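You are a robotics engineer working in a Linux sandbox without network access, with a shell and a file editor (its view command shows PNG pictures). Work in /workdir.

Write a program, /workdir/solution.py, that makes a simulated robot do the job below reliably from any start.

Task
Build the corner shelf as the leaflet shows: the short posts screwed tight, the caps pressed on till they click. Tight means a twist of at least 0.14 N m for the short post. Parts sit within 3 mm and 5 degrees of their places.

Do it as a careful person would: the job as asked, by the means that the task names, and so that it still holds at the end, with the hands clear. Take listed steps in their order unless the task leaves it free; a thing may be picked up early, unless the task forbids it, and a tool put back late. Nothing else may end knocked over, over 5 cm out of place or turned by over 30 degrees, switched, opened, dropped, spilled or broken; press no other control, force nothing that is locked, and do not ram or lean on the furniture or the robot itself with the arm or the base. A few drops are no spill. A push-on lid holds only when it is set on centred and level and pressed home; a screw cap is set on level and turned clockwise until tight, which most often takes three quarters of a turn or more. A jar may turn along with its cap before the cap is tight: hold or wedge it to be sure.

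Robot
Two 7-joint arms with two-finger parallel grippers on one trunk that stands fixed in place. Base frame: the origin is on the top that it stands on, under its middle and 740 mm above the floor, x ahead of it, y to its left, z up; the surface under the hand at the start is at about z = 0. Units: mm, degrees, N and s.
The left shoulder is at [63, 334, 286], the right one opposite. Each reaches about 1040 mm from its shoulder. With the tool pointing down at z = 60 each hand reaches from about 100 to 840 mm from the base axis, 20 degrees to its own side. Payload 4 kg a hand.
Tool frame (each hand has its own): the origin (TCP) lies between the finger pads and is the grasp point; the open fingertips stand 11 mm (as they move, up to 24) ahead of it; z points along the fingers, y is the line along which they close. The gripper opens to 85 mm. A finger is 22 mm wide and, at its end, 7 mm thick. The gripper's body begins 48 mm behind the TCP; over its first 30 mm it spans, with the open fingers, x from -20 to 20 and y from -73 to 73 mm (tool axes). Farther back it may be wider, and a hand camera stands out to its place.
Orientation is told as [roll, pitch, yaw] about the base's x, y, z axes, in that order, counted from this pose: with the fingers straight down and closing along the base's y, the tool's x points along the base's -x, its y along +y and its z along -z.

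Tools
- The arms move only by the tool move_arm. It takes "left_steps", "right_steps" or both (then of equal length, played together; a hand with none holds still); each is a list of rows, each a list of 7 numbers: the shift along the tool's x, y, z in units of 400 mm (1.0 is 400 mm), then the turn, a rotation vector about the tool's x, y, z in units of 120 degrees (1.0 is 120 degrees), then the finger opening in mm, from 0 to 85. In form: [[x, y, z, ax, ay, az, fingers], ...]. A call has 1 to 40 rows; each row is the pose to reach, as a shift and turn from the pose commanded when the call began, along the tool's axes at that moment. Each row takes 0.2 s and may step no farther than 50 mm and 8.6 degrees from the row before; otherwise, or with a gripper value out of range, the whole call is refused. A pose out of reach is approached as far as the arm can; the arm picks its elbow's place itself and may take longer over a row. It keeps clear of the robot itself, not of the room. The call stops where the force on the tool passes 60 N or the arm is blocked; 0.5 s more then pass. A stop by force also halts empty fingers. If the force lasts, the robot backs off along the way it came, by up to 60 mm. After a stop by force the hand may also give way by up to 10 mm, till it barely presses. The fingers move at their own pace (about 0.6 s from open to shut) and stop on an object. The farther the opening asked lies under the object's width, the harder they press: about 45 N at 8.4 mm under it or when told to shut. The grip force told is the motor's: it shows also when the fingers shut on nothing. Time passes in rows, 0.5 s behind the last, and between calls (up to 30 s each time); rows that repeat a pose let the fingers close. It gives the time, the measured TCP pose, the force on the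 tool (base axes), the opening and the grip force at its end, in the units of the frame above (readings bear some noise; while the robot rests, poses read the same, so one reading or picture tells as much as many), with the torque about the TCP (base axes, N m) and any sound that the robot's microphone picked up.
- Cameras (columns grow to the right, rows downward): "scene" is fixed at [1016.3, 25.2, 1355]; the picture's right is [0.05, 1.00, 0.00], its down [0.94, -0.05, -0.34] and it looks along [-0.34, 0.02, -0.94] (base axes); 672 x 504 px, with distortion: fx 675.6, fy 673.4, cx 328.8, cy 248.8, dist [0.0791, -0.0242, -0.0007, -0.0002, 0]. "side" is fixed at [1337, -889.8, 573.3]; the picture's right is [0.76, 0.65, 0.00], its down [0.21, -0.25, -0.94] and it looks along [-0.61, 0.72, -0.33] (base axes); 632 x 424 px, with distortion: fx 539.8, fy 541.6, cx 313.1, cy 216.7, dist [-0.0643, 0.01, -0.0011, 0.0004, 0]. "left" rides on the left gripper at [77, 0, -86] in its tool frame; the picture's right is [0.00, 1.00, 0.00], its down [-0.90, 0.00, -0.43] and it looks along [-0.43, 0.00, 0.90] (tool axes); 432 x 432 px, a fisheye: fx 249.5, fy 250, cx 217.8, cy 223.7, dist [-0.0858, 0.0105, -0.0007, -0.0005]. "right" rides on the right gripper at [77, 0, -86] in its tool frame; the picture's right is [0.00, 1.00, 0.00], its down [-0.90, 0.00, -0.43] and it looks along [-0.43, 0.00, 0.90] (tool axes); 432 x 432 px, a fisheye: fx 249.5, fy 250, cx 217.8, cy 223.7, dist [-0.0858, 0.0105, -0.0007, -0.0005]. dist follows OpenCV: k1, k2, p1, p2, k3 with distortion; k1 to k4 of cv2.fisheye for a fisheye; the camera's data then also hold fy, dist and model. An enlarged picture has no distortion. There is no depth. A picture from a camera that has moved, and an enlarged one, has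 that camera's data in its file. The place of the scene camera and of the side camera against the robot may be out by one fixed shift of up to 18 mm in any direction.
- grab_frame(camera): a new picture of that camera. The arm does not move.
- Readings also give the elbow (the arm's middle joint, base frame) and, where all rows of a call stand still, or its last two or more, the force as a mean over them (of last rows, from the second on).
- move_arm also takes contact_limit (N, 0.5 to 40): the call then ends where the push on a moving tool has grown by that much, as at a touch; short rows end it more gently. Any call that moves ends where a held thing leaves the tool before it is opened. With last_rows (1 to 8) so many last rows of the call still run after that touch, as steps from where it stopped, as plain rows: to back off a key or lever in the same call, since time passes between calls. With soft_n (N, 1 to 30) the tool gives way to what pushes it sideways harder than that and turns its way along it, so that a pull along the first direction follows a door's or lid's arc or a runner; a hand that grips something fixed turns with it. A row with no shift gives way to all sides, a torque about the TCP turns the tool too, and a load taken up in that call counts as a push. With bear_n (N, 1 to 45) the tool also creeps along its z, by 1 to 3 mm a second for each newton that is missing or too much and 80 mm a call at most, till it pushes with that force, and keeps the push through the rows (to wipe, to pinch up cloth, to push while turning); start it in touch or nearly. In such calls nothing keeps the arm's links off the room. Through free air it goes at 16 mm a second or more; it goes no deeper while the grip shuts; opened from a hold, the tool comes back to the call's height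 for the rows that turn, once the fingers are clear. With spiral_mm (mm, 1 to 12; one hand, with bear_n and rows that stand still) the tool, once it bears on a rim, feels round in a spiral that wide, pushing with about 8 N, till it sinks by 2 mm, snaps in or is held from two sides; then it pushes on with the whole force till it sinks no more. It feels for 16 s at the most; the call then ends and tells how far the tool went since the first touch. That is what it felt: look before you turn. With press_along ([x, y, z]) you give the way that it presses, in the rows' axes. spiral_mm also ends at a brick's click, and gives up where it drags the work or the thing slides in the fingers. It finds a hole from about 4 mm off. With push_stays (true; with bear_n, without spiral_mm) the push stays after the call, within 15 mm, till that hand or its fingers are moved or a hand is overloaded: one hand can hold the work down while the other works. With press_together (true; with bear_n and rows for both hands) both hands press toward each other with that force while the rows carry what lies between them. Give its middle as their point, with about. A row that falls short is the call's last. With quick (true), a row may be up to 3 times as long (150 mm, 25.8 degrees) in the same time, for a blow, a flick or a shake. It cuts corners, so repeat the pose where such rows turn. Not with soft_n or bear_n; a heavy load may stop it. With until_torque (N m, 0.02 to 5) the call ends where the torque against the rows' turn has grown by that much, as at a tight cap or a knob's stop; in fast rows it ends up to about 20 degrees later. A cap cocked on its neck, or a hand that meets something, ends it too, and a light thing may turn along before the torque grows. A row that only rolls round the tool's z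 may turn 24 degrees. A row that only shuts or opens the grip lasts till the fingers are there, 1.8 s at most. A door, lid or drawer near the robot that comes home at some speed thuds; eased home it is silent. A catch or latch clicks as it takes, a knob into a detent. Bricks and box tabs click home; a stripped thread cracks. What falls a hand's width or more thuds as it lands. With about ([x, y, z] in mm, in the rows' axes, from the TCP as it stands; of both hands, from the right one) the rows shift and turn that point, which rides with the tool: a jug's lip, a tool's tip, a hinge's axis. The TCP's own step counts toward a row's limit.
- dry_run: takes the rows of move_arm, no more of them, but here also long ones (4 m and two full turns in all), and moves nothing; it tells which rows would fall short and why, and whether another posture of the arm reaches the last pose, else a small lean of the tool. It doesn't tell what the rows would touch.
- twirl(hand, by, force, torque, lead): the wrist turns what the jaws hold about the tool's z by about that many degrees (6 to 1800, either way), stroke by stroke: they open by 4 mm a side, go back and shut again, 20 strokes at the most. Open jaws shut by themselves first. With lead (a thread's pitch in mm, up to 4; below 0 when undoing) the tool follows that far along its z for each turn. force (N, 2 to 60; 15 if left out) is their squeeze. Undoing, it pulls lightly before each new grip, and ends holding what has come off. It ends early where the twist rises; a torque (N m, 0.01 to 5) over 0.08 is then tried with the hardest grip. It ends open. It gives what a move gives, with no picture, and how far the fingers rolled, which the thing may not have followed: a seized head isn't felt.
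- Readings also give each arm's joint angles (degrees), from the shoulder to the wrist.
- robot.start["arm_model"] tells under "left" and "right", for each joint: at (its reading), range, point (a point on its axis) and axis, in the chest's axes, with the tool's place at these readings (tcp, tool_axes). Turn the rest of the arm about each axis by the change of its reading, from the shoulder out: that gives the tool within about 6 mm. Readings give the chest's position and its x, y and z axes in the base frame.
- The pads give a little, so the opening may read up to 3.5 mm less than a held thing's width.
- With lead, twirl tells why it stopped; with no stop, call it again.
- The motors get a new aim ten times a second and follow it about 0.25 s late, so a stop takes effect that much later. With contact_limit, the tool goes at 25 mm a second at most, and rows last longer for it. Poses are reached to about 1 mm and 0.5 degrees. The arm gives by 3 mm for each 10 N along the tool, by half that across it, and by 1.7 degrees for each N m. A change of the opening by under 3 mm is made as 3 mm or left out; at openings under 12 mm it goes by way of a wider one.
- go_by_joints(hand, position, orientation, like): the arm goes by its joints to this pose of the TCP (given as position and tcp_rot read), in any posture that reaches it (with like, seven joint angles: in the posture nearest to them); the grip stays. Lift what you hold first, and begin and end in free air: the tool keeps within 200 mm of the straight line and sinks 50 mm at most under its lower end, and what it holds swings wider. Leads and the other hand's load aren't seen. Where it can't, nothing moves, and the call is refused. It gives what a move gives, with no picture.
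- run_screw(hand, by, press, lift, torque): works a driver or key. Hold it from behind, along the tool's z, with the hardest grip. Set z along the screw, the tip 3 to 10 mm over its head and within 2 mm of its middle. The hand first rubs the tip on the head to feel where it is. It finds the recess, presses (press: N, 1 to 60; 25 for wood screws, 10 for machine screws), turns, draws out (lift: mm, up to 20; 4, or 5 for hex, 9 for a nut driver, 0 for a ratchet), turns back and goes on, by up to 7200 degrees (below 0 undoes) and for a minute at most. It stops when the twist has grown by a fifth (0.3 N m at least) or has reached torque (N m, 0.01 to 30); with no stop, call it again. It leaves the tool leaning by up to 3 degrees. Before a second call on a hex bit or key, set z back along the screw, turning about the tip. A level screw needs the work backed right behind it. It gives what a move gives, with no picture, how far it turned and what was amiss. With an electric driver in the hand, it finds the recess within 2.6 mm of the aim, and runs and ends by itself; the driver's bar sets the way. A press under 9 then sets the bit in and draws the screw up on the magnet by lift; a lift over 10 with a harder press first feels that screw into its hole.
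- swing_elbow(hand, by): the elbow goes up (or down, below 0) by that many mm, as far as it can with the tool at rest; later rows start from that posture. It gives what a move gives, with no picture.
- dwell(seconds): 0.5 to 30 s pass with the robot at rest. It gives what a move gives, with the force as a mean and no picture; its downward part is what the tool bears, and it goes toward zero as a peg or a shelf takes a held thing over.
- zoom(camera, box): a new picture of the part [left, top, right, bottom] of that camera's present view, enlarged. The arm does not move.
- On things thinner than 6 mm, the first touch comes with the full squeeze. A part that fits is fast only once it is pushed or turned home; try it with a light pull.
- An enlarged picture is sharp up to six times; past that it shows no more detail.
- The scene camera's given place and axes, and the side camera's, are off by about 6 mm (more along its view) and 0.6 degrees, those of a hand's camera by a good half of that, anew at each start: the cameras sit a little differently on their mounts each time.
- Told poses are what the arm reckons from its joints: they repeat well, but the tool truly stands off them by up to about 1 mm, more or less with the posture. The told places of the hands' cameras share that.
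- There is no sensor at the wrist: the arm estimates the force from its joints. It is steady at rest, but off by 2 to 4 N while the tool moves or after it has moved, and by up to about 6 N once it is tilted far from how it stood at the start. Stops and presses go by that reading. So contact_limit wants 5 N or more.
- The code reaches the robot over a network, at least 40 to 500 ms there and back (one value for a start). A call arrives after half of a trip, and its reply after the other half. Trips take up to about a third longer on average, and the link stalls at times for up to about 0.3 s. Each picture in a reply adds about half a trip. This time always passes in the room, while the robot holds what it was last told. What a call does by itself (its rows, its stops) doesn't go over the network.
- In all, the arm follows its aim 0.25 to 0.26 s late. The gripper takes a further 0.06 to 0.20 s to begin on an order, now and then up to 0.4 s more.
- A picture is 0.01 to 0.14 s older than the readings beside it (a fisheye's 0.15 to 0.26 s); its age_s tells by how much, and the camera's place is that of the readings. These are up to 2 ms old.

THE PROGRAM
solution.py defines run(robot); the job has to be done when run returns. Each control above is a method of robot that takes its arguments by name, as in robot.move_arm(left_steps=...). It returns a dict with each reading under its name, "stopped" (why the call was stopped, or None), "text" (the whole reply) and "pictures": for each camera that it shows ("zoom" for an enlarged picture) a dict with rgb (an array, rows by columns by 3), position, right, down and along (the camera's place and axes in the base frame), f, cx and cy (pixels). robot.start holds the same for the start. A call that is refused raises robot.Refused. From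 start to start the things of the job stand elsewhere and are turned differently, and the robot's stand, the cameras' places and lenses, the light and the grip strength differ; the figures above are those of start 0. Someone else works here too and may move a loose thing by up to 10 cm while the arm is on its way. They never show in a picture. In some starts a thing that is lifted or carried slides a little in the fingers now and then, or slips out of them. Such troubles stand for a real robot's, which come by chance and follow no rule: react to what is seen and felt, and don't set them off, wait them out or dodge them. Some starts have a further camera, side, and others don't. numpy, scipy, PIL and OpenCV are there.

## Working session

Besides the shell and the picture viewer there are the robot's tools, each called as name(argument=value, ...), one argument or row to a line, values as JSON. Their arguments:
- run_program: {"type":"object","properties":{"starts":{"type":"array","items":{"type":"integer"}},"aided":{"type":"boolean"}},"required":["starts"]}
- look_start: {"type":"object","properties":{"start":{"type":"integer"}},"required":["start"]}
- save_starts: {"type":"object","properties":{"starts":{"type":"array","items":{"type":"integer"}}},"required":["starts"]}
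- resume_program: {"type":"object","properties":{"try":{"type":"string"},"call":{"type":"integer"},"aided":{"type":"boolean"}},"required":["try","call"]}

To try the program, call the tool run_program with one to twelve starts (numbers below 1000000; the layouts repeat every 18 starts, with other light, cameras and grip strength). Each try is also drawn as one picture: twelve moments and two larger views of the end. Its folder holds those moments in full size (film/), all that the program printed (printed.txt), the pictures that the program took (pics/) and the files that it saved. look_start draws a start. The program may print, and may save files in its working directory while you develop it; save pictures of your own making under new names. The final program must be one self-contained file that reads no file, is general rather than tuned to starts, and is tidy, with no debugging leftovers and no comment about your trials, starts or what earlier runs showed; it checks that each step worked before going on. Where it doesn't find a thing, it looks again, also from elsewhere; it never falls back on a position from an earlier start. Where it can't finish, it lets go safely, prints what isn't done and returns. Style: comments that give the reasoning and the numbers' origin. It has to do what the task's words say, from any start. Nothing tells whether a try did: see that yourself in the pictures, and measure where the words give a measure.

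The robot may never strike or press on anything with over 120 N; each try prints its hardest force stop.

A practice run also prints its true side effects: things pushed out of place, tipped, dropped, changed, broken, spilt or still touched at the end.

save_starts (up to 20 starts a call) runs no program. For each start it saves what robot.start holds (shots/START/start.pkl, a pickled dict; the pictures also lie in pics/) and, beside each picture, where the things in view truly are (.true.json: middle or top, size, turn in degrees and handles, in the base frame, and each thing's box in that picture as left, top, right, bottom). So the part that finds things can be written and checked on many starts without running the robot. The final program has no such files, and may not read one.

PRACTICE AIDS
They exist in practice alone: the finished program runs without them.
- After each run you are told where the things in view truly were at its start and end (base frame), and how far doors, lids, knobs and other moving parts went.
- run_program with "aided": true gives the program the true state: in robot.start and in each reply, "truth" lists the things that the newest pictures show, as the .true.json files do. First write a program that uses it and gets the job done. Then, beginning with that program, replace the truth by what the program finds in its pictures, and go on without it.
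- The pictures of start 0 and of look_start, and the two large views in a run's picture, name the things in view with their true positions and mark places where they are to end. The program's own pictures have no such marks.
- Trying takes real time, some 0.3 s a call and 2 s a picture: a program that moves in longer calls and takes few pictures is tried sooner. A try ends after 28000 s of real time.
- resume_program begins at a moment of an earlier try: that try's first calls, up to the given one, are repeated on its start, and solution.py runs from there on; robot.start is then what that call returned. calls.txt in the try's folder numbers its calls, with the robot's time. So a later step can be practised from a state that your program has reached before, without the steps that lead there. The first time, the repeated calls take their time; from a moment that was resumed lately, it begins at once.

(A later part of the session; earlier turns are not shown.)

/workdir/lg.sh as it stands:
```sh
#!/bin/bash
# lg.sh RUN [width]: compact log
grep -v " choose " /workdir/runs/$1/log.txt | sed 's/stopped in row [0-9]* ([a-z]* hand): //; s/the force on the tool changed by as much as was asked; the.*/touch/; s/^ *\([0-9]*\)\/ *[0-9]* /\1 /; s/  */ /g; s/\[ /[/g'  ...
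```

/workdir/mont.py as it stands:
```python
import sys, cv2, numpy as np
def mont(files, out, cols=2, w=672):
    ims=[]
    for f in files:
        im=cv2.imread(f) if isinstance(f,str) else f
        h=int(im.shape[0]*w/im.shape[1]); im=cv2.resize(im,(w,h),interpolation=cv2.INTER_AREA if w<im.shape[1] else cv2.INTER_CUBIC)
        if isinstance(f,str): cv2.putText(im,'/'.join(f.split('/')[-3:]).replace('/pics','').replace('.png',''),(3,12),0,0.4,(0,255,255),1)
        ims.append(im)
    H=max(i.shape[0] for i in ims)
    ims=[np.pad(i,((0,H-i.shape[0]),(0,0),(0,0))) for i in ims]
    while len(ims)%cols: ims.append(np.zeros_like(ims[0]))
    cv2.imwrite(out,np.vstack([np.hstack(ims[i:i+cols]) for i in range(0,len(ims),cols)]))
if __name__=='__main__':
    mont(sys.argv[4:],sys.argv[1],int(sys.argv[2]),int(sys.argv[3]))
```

```bash
cd /workdir; ./lg.sh 022_start9 600 | awk '$1<1240' | grep -E "survey \[|inspect.* L\[|inspect \[\[59|inspect \[\[60|TROUBLE" | cut -c1-420; echo; ./lg.sh 022_start12 600 | awk '$1<1360' | grep -E "survey \[|inspect.* L\[|inspect \[\[54|inspect \[\[55|TROUBLE" | cut -c1-420
```

```text
101 inspect [[595. 276.9 14.9], 45.00] => [L[600. 269.2 71.8] t0 b-81] #3 (15s)
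110 inspect [[595.3 398.9 14.9], 45.00] => [L[600. 399.3 71.8] t0 b128] #4 (12s)
119 inspect [[595.3 332.9 14.9], 45.00] => [L[599.9 334.5 71.8] t0 b-78] #5 (15s)
171 inspect [[606.7 -21.1 14.9], 45.00] => [S[607.8 -22.2 26.8] t90 b-137] #9 (11s)
179 survey [short post] => None [H[435.1 307.2 45.9] t1 b0, H[435. -202.7 45.3] t0 b0, L[600. 269.2 71.8] t0 b-81, C[555. 229.4 24.2] t0 b-31, L[600. 399.3 71.8] t0 b128, L[599.9 334.5 71.8] t0 b-78, C[644.3 -172.3 24.2] t0 b-12, C[668.5 64.6 15.6] t41 b-0, S[681.1 -272.5 19.2] t79 b162, S[607.8 -22.2 26.8] t90 b-137, S[570.3 -91.9 26.7] t90 b26] (125s)
643 inspect [[607.8 -22.2 14.9], 25] => [S[608.3 -17.5 26.5] t90 b-137] #24 (8s)
668 TROUBLE Refused('it found no way there; nothing moved') in set_on
726 survey [short post] => None [H[435.1 307.2 46. ] t1 b0, H[435. -202.8 45.4] t0 b0, S[611.8 -14.4 27.5] t90 b-138, L[600. 269.2 71.8] t0 b-81, L[599.9 334.5 71.8] t0 b-78, C[644.3 -172.3 24.2] t0 b-12, C[668.5 64.6 15.6] t41 b-0] (28s)
766 TROUBLE Refused('it found no way there; nothing moved') in set_on
824 inspect [[595.3 398.9 14.9], 45.00] => [L[599.8 399.3 71.8] t0 b109] #35 (13s)
851 survey [short post] => None [H[435.1 307.2 46. ] t1 b0, H[434.9 -202.8 45.3] t0 b0, S[614.2 -13.1 27.4] t90 b-137, L[600. 269.2 71.8] t0 b-81, L[599.9 334.5 71.8] t0 b-78, C[644.3 -172.3 24.2] t0 b-12, C[668.5 64.6 15.6] t41 b-0] (46s)
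1123 inspect [[600. 269.2 14.9], 25] => [L[600. 269.2 71.8] t0 b-75] #49 (9s)
1183 inspect [[599.9 334.5 14.9], 25] => [L[599.6 334.8 71.8] t0 b-171] #53 (10s)
1230 TROUBLE Mishap('no long post is to be seen') 

99 inspect [[547.2 347.2 14.8], 45.00] => [L[549.7 349.9 72.2] t0 b-176] #3 (15s)
107 inspect [[547.3 223.2 14.8], 45.00] => [L[550.1 220.2 72.1] t0 b4] #4 (15s)
208 survey [short post] => None [H[386.9 255.8 48.3] t0 b-0, H[385.9 -252.9 47.5] t0 b0, L[549.7 349.9 72.2] t0 b-176, L[550.1 220.2 72.1] t0 b4, C[628. 240.9 9.9] t0 b-168, C[532.3 -186.3 24.4] t0 b16, S[632.7 -341.3 19.5] t80 b-170, C[446.3 -132.1 24.1] t0 b176, S[404.5 -110. 26.7] t90 b22, S[581.5 -92.2 27.1] t90 b34, L[244.3 191.9 56.3] t0 b104] (178s)
299 TROUBLE Mishap('a short post is no longer where it was') 
360 survey [short post] => None [H[386.9 255.8 48.3] t0 b-0, H[385.9 -252.8 47.6] t0 b0, S[404.5 -110. 26.7] t90 b22, S[581.5 -92.2 27.1] t90 b34, L[549.7 349.9 72.2] t0 b-176, L[550.1 220.2 72.1] t0 b4, C[628. 240.9 9.9] t0 b-168, C[532.3 -186.3 24.4] t0 b16, C[446.3 -132.1 24.1] t0 b176, L[244.4 192.1 56.1] t0 b104] (45s)
1166 inspect [[549.7 349.9 14.8], 25] => [L[550.1 350.1 72.2] t0 b173] #48 (28s)
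1253 inspect [[550.1 220.2 14.8], 25] => [L[550.1 220.1 72.1] t0 b-40] #52 (26s)
1350 TROUBLE Mishap('a long post is no longer where it was') 
```

```bash
cd /workdir; ./lg.sh 022_start9 200 | awk '$1>640 && $1<860' | cut -c1-190; echo; ./lg.sh 022_start12 600 | awk '$1>85 && $1<365' | cut -c1-200
```

```text
643 inspect [[607.8 -22.2 14.9], 25] => [S[608.3 -17.5 26.5] t90 b-137] #24 (8s)
662 approach [right, S[611.9 -14.4 26.5] t90 b-138, P[595.1 -29.6 42.9] lean45 cam-137, 37.20] => None S[611.9 -14.4 26.5] t90 b-138 TRUE-s [-2.9 -3.6 0.5] t90 y133.0 #25 (16s)
665 take [right P[598.5 -25.9 43.2] lean45 cam-137 -> P[397.5 106.4 102.8] lean45 cam120 open 37/37] => None (23.1, array([-9.5, 56.3, -49.6, 113.4, -37.9, -26.9, -104.7])) (21s)
668 jump [P[397.5 106.4 400. ] lean0 cam120] => RAISED (0s)
668 set_on [short post] => RAISED (39s)
668 TROUBLE Refused('it found no way there; nothing moved') in set_on
668 STATE f246 call 246
675 look_in_hand [right] => None steady 0.53 wide 0.88 SLID | prior t90 TRUE-s [-2.6 -3.3 0.2] t90 y131.0 | steady [-0. 0. 0.] | wide [-3.7 -3. 0.8] t90 #26 (3s)
682 set_down [right P[397.5 106.4 102.8] lean45 cam120 -> P[598.5 -25.9 43.2] lean45 cam-137 open 37/37] => None S[611.8 -14.4 27.5] t90 b-138 (19s)
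694 survey_tiers [] => None [H[435.1 307.2 46. ] t1 b0, H[435. -202.8 45.4] t0 b0] #27 (5s)
694 clear_shelf [] => None (0s)
705 review [right] => None [[0.84, [-0. 0. -0.2], [0.1 -0. 0. ]], [0.50, [-0.4 0.4 1. ], 0.37], [0.64, [-0.1 0.2 0.7], 0.25], [0.00, [-0. -0. 0.], 0.09]] #28 (13s)
726 inspect [[643.3 440.9 14.9], 45.00] => [] #29 (16s)
726 survey [short post] => None [H[435.1 307.2 46. ] t1 b0, H[435. -202.8 45.4] t0 b0, S[611.8 -14.4 27.5] t90 b-138, L[600. 269.2 71.8] t0 b-81, L[599.9 334.5 71.8] t0 b-78, C[644.3 -172.3 
726 STATE c285 call 285
726 === WORK 3 short post
744 inspect [[611.8 -14.4 14.9], 25] => [S[612.1 -14.7 26.6] t90 b-138] #30 (16s)
762 approach [right, S[614.2 -12.7 26.6] t90 b-138, P[597.8 -27.7 44.4] lean45 cam-138, 37.20] => None S[614.2 -12.7 26.6] t90 b-138 TRUE-s [-1.2 -2.3 0.4] t90 y132.0 #31 (12s)
764 take [right P[599.9 -25.7 44.4] lean45 cam-138 -> P[404.7 111.7 104.2] lean45 cam150 open 37/37] => None (23.1, array([-3.1, 50.7, -38. , 112.8, -22.9, -20.3, -125.4])) (16s)
766 jump [P[404.7 111.7 400. ] lean0 cam150] => RAISED (1s)
766 set_on [short post] => RAISED (43s)
766 TROUBLE Refused('it found no way there; nothing moved') in set_on
766 STATE f302 call 302
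774 look_in_hand [right] => None steady 0.61 wide 0.93 SLID | prior t90 TRUE-s [-1.2 -1.5 -0.3] t90 y133.0 | steady [-0. -0. -0.] | wide [-2.6 -2.1 0.8] t90 #32 (2s)
781 set_down [right P[404.7 111.7 104.2] lean45 cam150 -> P[599.9 -25.7 44.4] lean45 cam-138 open 37/37] => None S[614.2 -13.1 27.4] t90 b-137 (15s)
792 survey_tiers [] => None [H[435.1 307.2 46. ] t1 b0, H[434.9 -202.8 45.3] t0 b0] #33 (4s)
792 clear_shelf [] => None (0s)
804 review [right] => None [[0.81, [0.1 -0. 0.2], [0.1 0.1 0. ]], [0.51, [-0.4 0.4 1.5], 0.38], [0.63, [-0.2 0.1 0.9], 0.23], [0.00, [-0. -0. -0.], 0.03]] #34 (11s)
824 inspect [[595.3 398.9 14.9], 45.00] => [L[599.8 399.3 71.8] t0 b109] #35 (13s)
836 inspect [[643.3 440.9 14.9], 45.00] => [] #36 (10s)
851 inspect [[686.4 -343.1 14.9], 45.00] => [] #37 (12s)
851 survey [short post] => None [H[435.1 307.2 46. ] t1 b0, H[434.9 -202.8 45.3] t0 b0, S[614.2 -13.1 27.4] t90 b-137, L[600. 269.2 71.8] t0 b-81, L[599.9 334.5 71.8] t0 b-78, C[644.3 -172.3
851 STATE c354 call 354
851 === WORK 3 short post
859 inspect [[614.2 -13.1 14.9], 25] => [S[615.2 -12.9 26.7] t90 b-137] #38 (9s)

99 inspect [[547.2 347.2 14.8], 45.00] => [L[549.7 349.9 72.2] t0 b-176] #3 (15s)
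107 inspect [[547.3 223.2 14.8], 45.00] => [L[550.1 220.2 72.1] t0 b4] #4 (15s)
122 inspect [[235.3 109.2 14.8], 45.00] => [] #5 (19s)
132 inspect [[631.3 237.2 14.8], 45.00] => [C[628. 240.9 9.9] t0 b-168] #6 (13s)
148 inspect [[531.4 -184.8 14.8], 45.00] => [C[532.3 -186.3 24.4] t0 b16] #7 (15s)
155 inspect [[633.4 -334.8 14.8], 45.00] => [S[632.7 -341.3 19.5] t80 b-170] #8 (9s)
164 inspect [[451.4 -128.8 14.8], 45.00] => [C[446.3 -132.1 24.1] t0 b176] #9 (12s)
172 inspect [[581.4 -92.8 14.8], 45.00] => [S[581.5 -92.2 27.1] t90 b34] #10 (9s)
190 inspect [[261.3 65.2 14.8], 45.00] => [] #11 (30s)
199 inspect [[257.3 167.2 14.8], 45.00] => [] #12 (16s)
208 inspect [[253.3 213.2 14.8], 45.00] => [L[244.3 191.9 56.3] t0 b104] #13 (17s)
208 survey [short post] => None [H[386.9 255.8 48.3] t0 b-0, H[385.9 -252.9 47.5] t0 b0, L[549.7 349.9 72.2] t0 b-176, L[550.1 220.2 72.1] t0 b4, C[628. 240.9 9.9] t0 b-168, C[532.3 -186.3 24.4] t0 b1
208 STATE c122 call 122
208 === WORK 1 short post
232 inspect [[632.7 -341.3 14.8], 25] => [S[632.9 -341.3 19.1] t79 b-170] #14 (18s)
257 approach [right, S[625.1 -342. 20. ] t78 b-170, P[632.4 -341.4 31. ] lean42 cam-170, 37.20] => None S[625.1 -342. 20. ] t78 b-170 TRUE-s [6.9 1. -5. ] t79 y60.0 #15 (17s)
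259 take [right P[624.7 -342.1 31.9] lean41 cam-170 -> P[352.3 -46.9 87.7] lean37 cam165 open 37/37] => None (23.3, array([7.5, 41.9, 21.2, 122.8, -135.2, 33.7, -34.9])) (20s)
274 look_in_hand [right] => None steady 0.09 wide 0.81 SLID | prior t0 TRUE-s [-2.9 0. -8.5] t1 y-1.0 | steady [-0. -0. 0.] | wide [-2.6 0.7 -6.8] t0 #16 (2s)
274 peg [0. 0. -0.] 0.0 TRUE-s [-3.3 -0.1 92.1] t1 y-1.0
281 plate 2.263809062369347
287 foot [0.9 -0. 10.8]
292 play right {'bear_n': 8, 'spiral_mm': 4} 5 goal [355.8 -47.6 101.8] at [354.3 -46.6 95.5] F [0. 2.2 2.7] w 23.3 T [-2.4 -1.7 2.4] stop: it sank and bears again, or is held from two sides; the com 
292 foot [-0.6 1. 4.5]
294 set_on [short post] => None (109s)
299 approach [right, S[340.4 -43. 85.1] t0 b66, P[340.4 -42.9 108.5] lean0 cam165, 37.20] => RAISED #17 (4s)
299 TROUBLE Mishap('a short post is no longer where it was') 
299 STATE f159 call 159
310 survey_tiers [] => None [H[386.9 255.8 48.3] t0 b-0, H[385.9 -252.8 47.6] t0 b0] #18 (4s)
310 clear_shelf [] => None (0s)
321 review [right] => None [[0.78, [-0.9 1. -0.3], [0.1 0. -0.5]], [0.59, [-0.4 0.3 5.2], 0.12], [0.00, [0. 0. -0.], 0.00], [0.00, [-0. -0. 0.], 0.01]] #19 (10s)
343 inspect [[235.3 109.2 14.8], 45.00] => [] #20 (15s)
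351 inspect [[261.3 65.2 14.8], 45.00] => [] #21 (10s)
360 inspect [[253.3 213.2 14.8], 45.00] => [L[244.4 192.1 56.1] t0 b104] #22 (10s)
360 survey [short post] => None [H[386.9 255.8 48.3] t0 b-0, H[385.9 -252.8 47.6] t0 b0, S[404.5 -110. 26.7] t90 b22, S[581.5 -92.2 27.1] t90 b34, L[549.7 349.9 72.2] t0 b-176, L[550.1 220.2 72.1] t0 
360 STATE c203 call 203
360 === WORK 1 short post
```

```bash
cd /workdir; ./lg.sh 022_start3 220 | awk '$1>410 && $1<585' | cut -c1-215 | head -28; echo; ./lg.sh 022_start7 600 | awk '$1>640 && $1<800' | cut -c1-200 | head -20
```

```text
418 inspect [[624.6 -362.3 14.9], 25] => [S[624.4 -362.8 17.9] t107 b-112] #17 (9s)
439 approach [right, S[624.4 -362.3 18.1] t107 b-113, P[626.8 -357. 39.9] lean17 cam-112, 37.20] => None S[624.4 -362.3 18.1] t107 b-113 TRUE-s [-0.4 -0.7 -0.1] t107 y-59.0 #18 (15s)
442 take [right P[628.3 -355.8 40.3] lean17 cam-112 -> P[585.1 -47.2 46. ] lean0 cam-90 open 37/37] => None (23.7, array([2.6, 47.7, 25.7, 84.9, -44.3, 57. , -70.5])) (18s)
446 look_in_hand [right] => None steady 0.60 wide 0.75 | prior t90 TRUE-s [0.3 -0.7 0.5] t90 y0.0 | steady [-0.1 -0. 0. ] | wide [-0.3 -0.7 2.3] t89 #19 (2s)
453 set_down [right P[628.3 -355.8 40.3] lean17 cam-112 -> P[585.1 -47.2 46. ] lean0 cam-90 open 37/37] => None S[585. -60.3 27. ] t90 b-90 (15s)
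460 inspect [[585. -60.3 14.9], 25] => [S[583.9 -60.4 26.8] t90 b-90] #20 (8s)
470 approach [right, S[584.1 -57.7 26.8] t90 b-91, P[583.9 -62.8 41.7] lean45 cam-90, 37.20] => None S[584.1 -57.7 26.8] t90 b-91 TRUE-s [-0.1 -3.3 0.2] t90 y0.0 #21 (9s)
473 take [right P[584.1 -60.2 41.7] lean45 cam-91 -> P[494. 15.6 87.4] lean45 cam-30 open 37/37] => None (23.1, array([8.9, 51.3, 5.5, 90.4, -64.9, 55.8, -49. ])) (13s)
483 look_in_hand [right] => None steady 0.11 wide 0.65 SLID | prior t0 TRUE-s [-0.2 -0.2 3. ] t1 y135.0 | steady [0. 0. 0.] | wide [8.1 -5.2 1.4] t24 #22 (7s)
483 peg [-0. -0.1 0. ] 0.0167710995005546 TRUE-s [-1. -0.1 103.1] t1 y135.0
491 plate -4.904037942581425
499 foot [0.7 -0.1 0.1]
502 set_on [short post] => None (116s)
506 approach [right, S[507.9 8.1 84.9] t0 b23, P[507.9 8.1 108.5] lean0 cam-30, 37.20] => RAISED #23 (4s)
506 TROUBLE Mishap('a short post is no longer where it was') 
506 STATE f220 call 220
517 survey_tiers [] => None [H[436.4 307.2 47.8] t0 b0, H[437. -204.3 49.7] t0 b0] #24 (5s)
517 clear_shelf [] => None (0s)
529 review [right] => None [[0.82, [-0.2 0.2 -0.5], [0.2 -0. 0.1]], [0.59, [-0.5 0.5 0.5], 0.75], [0.00, [-0. -0. -0.], 0.00], [0.00, [-0. -0. 0.], 0.01]] #25 (12s)
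550 inspect [[686.7 83.2 14.9], 45.00] => [C[681.7 85.2 9.5] t0 b156] #26 (13s)
558 inspect [[554.7 67.2 14.9], 45.00] => [S[594. 52.8 26.5] t90 b-46, S[565.3 45.6 26.6] t90 b-41] #27 (9s)
558 survey [short post] => None [H[436.4 307.2 47.8] t0 b0, H[437. -204.3 49.7] t0 b0, L[600. 269.3 72. ] t0 b71, L[600. 398.9 72.1] t0 b-164, L[600.1 334.3 72.1] t0 b21, C[675.2 328.3 9.7] t0 b-171, C[524.2 413.3 2
558 STATE c257 call 257
558 === WORK 2 short post
572 inspect [[594. 52.8 14.9], 25] => [S[594. 52.9 27.2] t90 b-46] #28 (14s)
572 set_on [short post] => RAISED (28s)
572 TROUBLE Mishap('there is no room to grip a short post') 
572 STATE f263 call 263

659 review [right] => None [[0.83, [-0.1 -3.5 0.3], [-0.1 -0.1 0.4]], [0.71, [0. 0.5 1.6], 0.27], [0.59, [-0.1 0.3 0.7], 0.41], [0.01, [-0.1 -0.2 -0.6], 0.42]] #24 (10s)
659 STATE c239 call 239
659 === WORK 3 short post
671 inspect [[487.2 -54.6 14.9], 25] => [S[487.2 -54.6 26.7] t90 b5] #25 (10s)
671 set_on [short post] => RAISED (26s)
671 TROUBLE Mishap('there is no room to grip a short post') 
671 STATE f245 call 245
695 survey_tiers [] => None [H[436.5 -204.2 47.2] t0 b0, H[436.3 307.5 49.3] t0 b0] #26 (4s)
695 clear_shelf [] => None (0s)
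707 review [right] => None [[0.84, [0.2 0.1 0.6], [-0.2 -0. 0. ]], [0.54, [-0.5 0.4 1.7], 0.30], [0.62, [-0.2 0.1 1.4], 0.22], [0.00, [-0. -0. -0.], 0.00]] #27 (11s)
726 inspect [[677.2 243.1 14.9], 45.00] => [C[676.9 244.1 9.6] t0 b-173] #28 (13s)
726 survey [short post] => None [H[436.5 -204.2 47.2] t0 b0, H[436.3 307.5 49.3] t0 b0, S[487.2 -54.6 26.7] t90 b5, L[599.8 269.9 71.9] t0 b-124, L[599.6 400.1 72. ] t0 b26, L[599.8 335.2 72. ] t0 b95
726 STATE c276 call 276
726 === WORK 3 short post
746 inspect [[487.2 -54.6 14.9], 25] => [S[487.2 -54.9 26.7] t90 b5] #29 (19s)
746 set_on [short post] => RAISED (35s)
746 TROUBLE Mishap('there is no room to grip a short post') 
746 STATE f283 call 283
770 survey_tiers [] => None [H[436.5 -204.3 47.1] t0 b0, H[436.3 307.6 49.3] t0 b0] #30 (5s)
770 clear_shelf [] => None (0s)
```

```bash
cd /workdir/runs; python3 ../mont.py /tmp/m.png 2 860 022_start3/dbg/02[0-5]*.jpg 022_start12/dbg/017*.jpg 022_start12/dbg/013*.jpg
```

```text
(no output)
```

View /tmp/m.png

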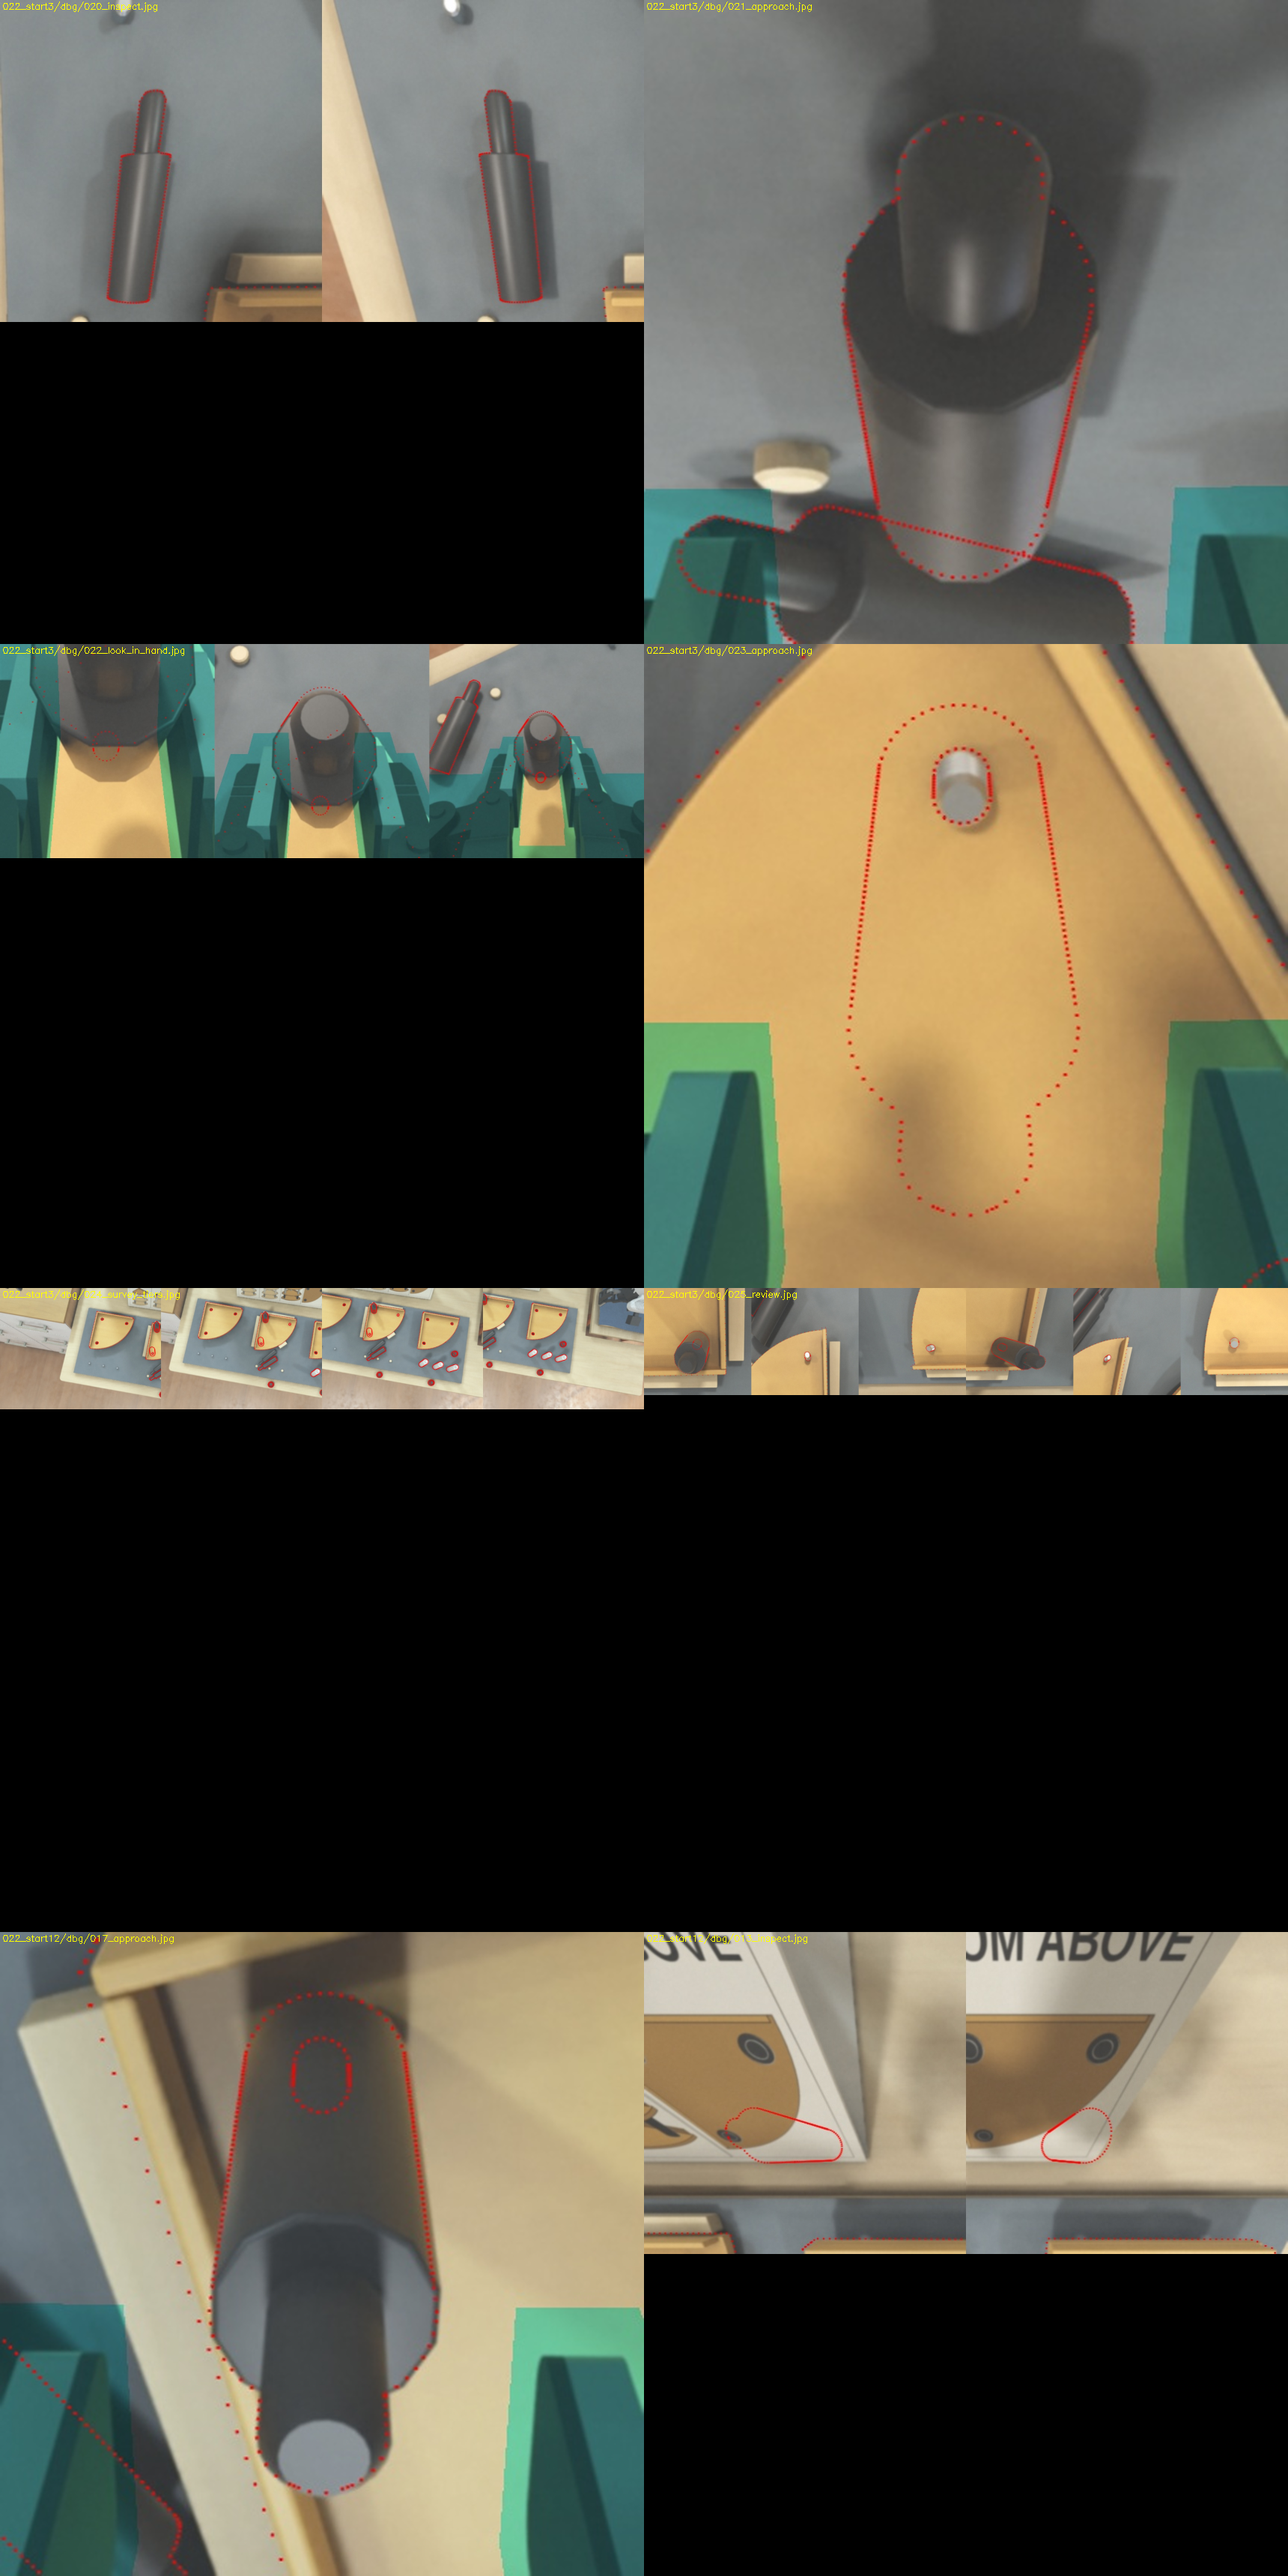

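```bash
cd /workdir; ./lg.sh 022_start0 220 | awk '$1>725 && $1<935' | cut -c1-215 | grep -vE "STATE|survey_tiers|clear_shelf|review"| head -22; echo; ./lg.sh 022_start6 600 | awk '($1>190 && $1<212) || ($1>560 && $1<588)' | cut -c1-220 | head -20; echo;  ./lg.sh 022_start8 600 | awk '($1>1325 && $1<1402) || ($1>1450 && $1<1495)' | cut -c1-220 | head -24
```

```text
734 === WORK 3 short post
744 inspect [[464.3 -301.6 14.8], 25] => [S[462.4 -303.3 26.1] t90 b127] #31 (10s)
765 approach [right, S[462.7 -303.5 26.1] t90 b128, P[478.5 -324.4 45.3] lean0 cam127, 37.20] => None S[462.7 -303.5 26.1] t90 b128 TRUE-s [-0.7 0.5 0.9] t90 y-143.0 #32 (15s)
770 take [right P[465.3 -345.1 45.2] lean0 cam128 -> P[584.6 -33.1 45.9] lean0 cam-90 open 37/37] => RAISED (25s)
770 set_on [short post] => RAISED (46s)
770 TROUBLE Mishap('a short post is not in the right hand as it should be') 
812 inspect [[430.6 -364.6 14.8], 45.00] => [S[422.8 -370.8 10.8] t90 b141] #35 (13s)
812 survey [short post] => None [H[433.9 307.3 48.3] t0 b0, H[436.6 -202.5 47.2] t0 b1, L[599.7 399.3 72.4] t0 b-78, L[599.7 269.7 72.2] t0 b105, L[599.6 334.4 72.3] t0 b-51, C[627.6 196.8 24.6] t0 b144, C[565.6 89.
812 === WORK 3 short post
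823 inspect [[422.8 -370.8 14.8], 25] => [S[423.1 -370.6 10.9] t90 b141] #36 (10s)
852 play right {'contact_limit': 10} 6 goal [417.8 -367.4 31.8] at [414.8 -363.3 48.6] F [-2.2 2.6 -0.3] w 36.8 T [0.6 -2.1 -0.3] stop: touch
852 approach [right, S[424.7 -371.2 10.9] t90 b141, P[417.6 -366.2 31.4] lean15 cam141, 37.20] => RAISED #37 (20s)
852 take [right P[417.6 -366.2 31.4] lean15 cam141 -> P[584.6 -66.6 47.2] lean15 cam-90 open 37/37] => RAISED (20s)
852 set_on [short post] => RAISED (44s)
852 TROUBLE Mishap('the fingers met something on their way to a short post') 
858 play right {} 9 goal [405.8 -355.5 380. ] at [403.9 -360.2 380.4] F [-0.7 0.9 -1.1] w 36.8 T [-1.5 -1.2 -0.5] stop: | 
882 survey [short post] => None [H[433.8 307.4 48. ] t0 b0, H[436.6 -202.5 47.6] t0 b1, S[424.7 -371.2 10.9] t90 b141, L[599.7 399.3 72.4] t0 b-78, L[599.7 269.7 72.2] t0 b105, L[599.6 334.4 72.3] t0 b-51, C[627.6 1
882 === WORK 3 short post
900 inspect [[424.7 -371.2 14.8], 25] => [S[422.9 -370.7 10.8] t90 b141] #41 (14s)
928 play right {'contact_limit': 10} 6 goal [418.1 -367. 31.1] at [413.4 -363.1 50. ] F [-1.6 3.4 0.7] w 36.8 T [-1.6 -1. -1.7] stop: touch
928 approach [right, S[423.9 -371.2 10.8] t90 b141, P[417.4 -366.3 31.3] lean15 cam141, 37.20] => RAISED #42 (20s)
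928 take [right P[417.4 -366.3 31.3] lean15 cam141 -> P[584.6 -66.6 47.2] lean15 cam-90 open 37/37] => RAISED (20s)

197 approach [right, S[681.7 -200.8 20.7] t78 b174, P[691.5 -202.1 28.9] lean49 cam-6, 37.20] => None S[681.7 -200.8 20.7] t78 b174 TRUE-s [1.3 -0.2 -5.7] t79 y-57.0 #12 (15s)
200 take [right P[690.3 -201.7 30.7] lean48 cam-6 -> P[398.4 -85.9 78.6] lean30 cam45 open 37/37] => None (23.2, array([38.5, 50.3, 26.1, 111.3, -15.9, -21.4, -17.8])) (19s)
207 jump [P[398.4 -85.9 400. ] lean0 cam45] => None [35.3 14.2 -0.6 73. 0.2 92.7 9. ] (5s)
208 play right {} 13 goal [398.4 -85.9 125.6] at [398.3 -85.9 399.1] F [0.8 1.3 -0.2] w 23.2 T [-0.9 1. 2.5] stop: | right hand out of reach, approached as far as the arm can: row 4 (row 4: joint 6 at its end (1 is at th
208 set_on [short post] => RAISED (59s)
208 TROUBLE Mishap('the right hand did not get to its goal') 
208 STATE f118 call 118
210 play right {} 4 goal [398.3 -86.1 429.2] at [397.7 -86.8 404.1] F [0.7 0.9 -1.3] w 23.2 T [0.2 1.5 1.6] stop: | right hand out of reach, approached as far as the arm can: row 2 (row 2: joint 6 at its end (1 is at the
211 play right {} 3 goal [398.3 -86.1 429.2] at [397.8 -86.8 404.6] F [0.8 0.9 -1.2] w 23.2 T [-0.2 1.5 1.5] stop: | right hand out of reach, approached as far as the arm can: row 1 (row 1: joint 6 at its end (1 is at th
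570 approach [right, S[645.5 -427.7 26.4] t90 b178, P[658.7 -428. 40. ] lean45 cam-2, 37.20] => None S[645.5 -427.7 26.4] t90 b178 TRUE-s [0.5 -0.3 0.6] t90 y88.0 #29 (13s)
573 take [right P[657.6 -428.7 40.3] lean45 cam-1 -> P[505.5 -104.8 72. ] lean45 cam-90 open 37/37] => None (23.2, array([-27.9, 45.2, -20.5, 117.4, -6.3, -25.1, 24. ])) (18s)
583 play right {} 46 goal [505.5 -104.8 119. ] at [520.9 -136.3 118.9] F [-0.4 0.8 1.2] w 23.2 T [-3.8 0.3 -2.2] stop: | right hand out of reach, approached as far as the arm can: row 11 (row 11: joint 7 at its end (1 is
586 jump [P[505.5 -104.8 400. ] lean0 cam-90] => RAISED (0s)
586 set_on [short post] => RAISED (49s)
586 TROUBLE Refused('it found no way there; nothing moved') in set_on
586 STATE f281 call 281

1341 approach [left, C[599.2 227.4 24.5] t0 b125, P[600. 226.1 48.8] lean15 cam-58, 40] => None C[599.2 227.4 24.5] t0 b125 TRUE-p [0.8 -0.4 -0.5] t0 y-86.0 #59 (21s)
1344 take [left P[600.4 226.1 49. ] lean15 cam-58 -> P[391.5 7.3 251.5] lean15 cam46 open 40/31] => None (26.0, array([-16.6, 45.8, -34.3, 92.5, 19.6, 38.8, 36.4])) (26s)
1352 look_in_hand [left] => None steady 0.84 wide 0.85 | prior t0 TRUE-p [1. -0.1 -0.5] t0 y18.0 | steady [0. 0. -0.] | wide [0. 0. -0.2] t0 #60 (2s)
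1352 peg [1.2 -0.2 -0. ] 0.5347661105565688 TRUE-l [-1.8 -0.2 -47.8] t0 y44.0
1360 plate -0.21713563148119874
1364 foot [0.4 0.4 9.1]
1382 play left {'bear_n': 8, 'spiral_mm': 4} 5 goal [393.1 7.5 257.8] at [392.9 7.1 257.7] F [0.7 0.1 8.1] w 26.0 T [0.8 0.8 -0.9] stop: | the left tool went since the first touch: [-0.5, 0.2, -0.1]
1382 foot [0.2 -0. 9. ]
1399 play left {'bear_n': 8, 'spiral_mm': 7} 5 goal [393.1 7.5 257.8] at [391.3 0.9 257.9] F [0. 0.4 9.9] w 26.0 T [2. 0.2 -1.3] stop: | the left tool went since the first touch: [-1.5, -6.1, 0.2]
1399 foot [-1.4 -6.2 9.2]
1399 set_on [cap] => RAISED (201s)
1399 TROUBLE Mishap("a cap does not go onto its long post's spigot") 
1399 STATE f594 call 594
1401 play left {} 4 goal [391.2 0.9 287.9] at [390.5 2. 283.4] F [0.4 0.1 0. ] w 26.0 T [-1.8 -0.8 -3.6] stop: | 
1458 inspect [[624.3 -39. 14.8], 25] => [C[624.3 -39.3 24.3] t0 b-24] #65 (13s)
1493 approach [right, C[624.2 -39.2 24.3] t0 b108, P[624.8 -40.4 48.6] lean15 cam-63, 40] => RAISED #66 (21s)
1493 take [right P[624.8 -40.4 48.6] lean15 cam-63 -> P[392.1 6.8 251.5] lean15 cam45 open 40/31] => RAISED (21s)
1493 set_on [cap] => RAISED (61s)
1493 TROUBLE Mishap('a cap is no longer where it was') 
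1493 STATE f638 call 638
```

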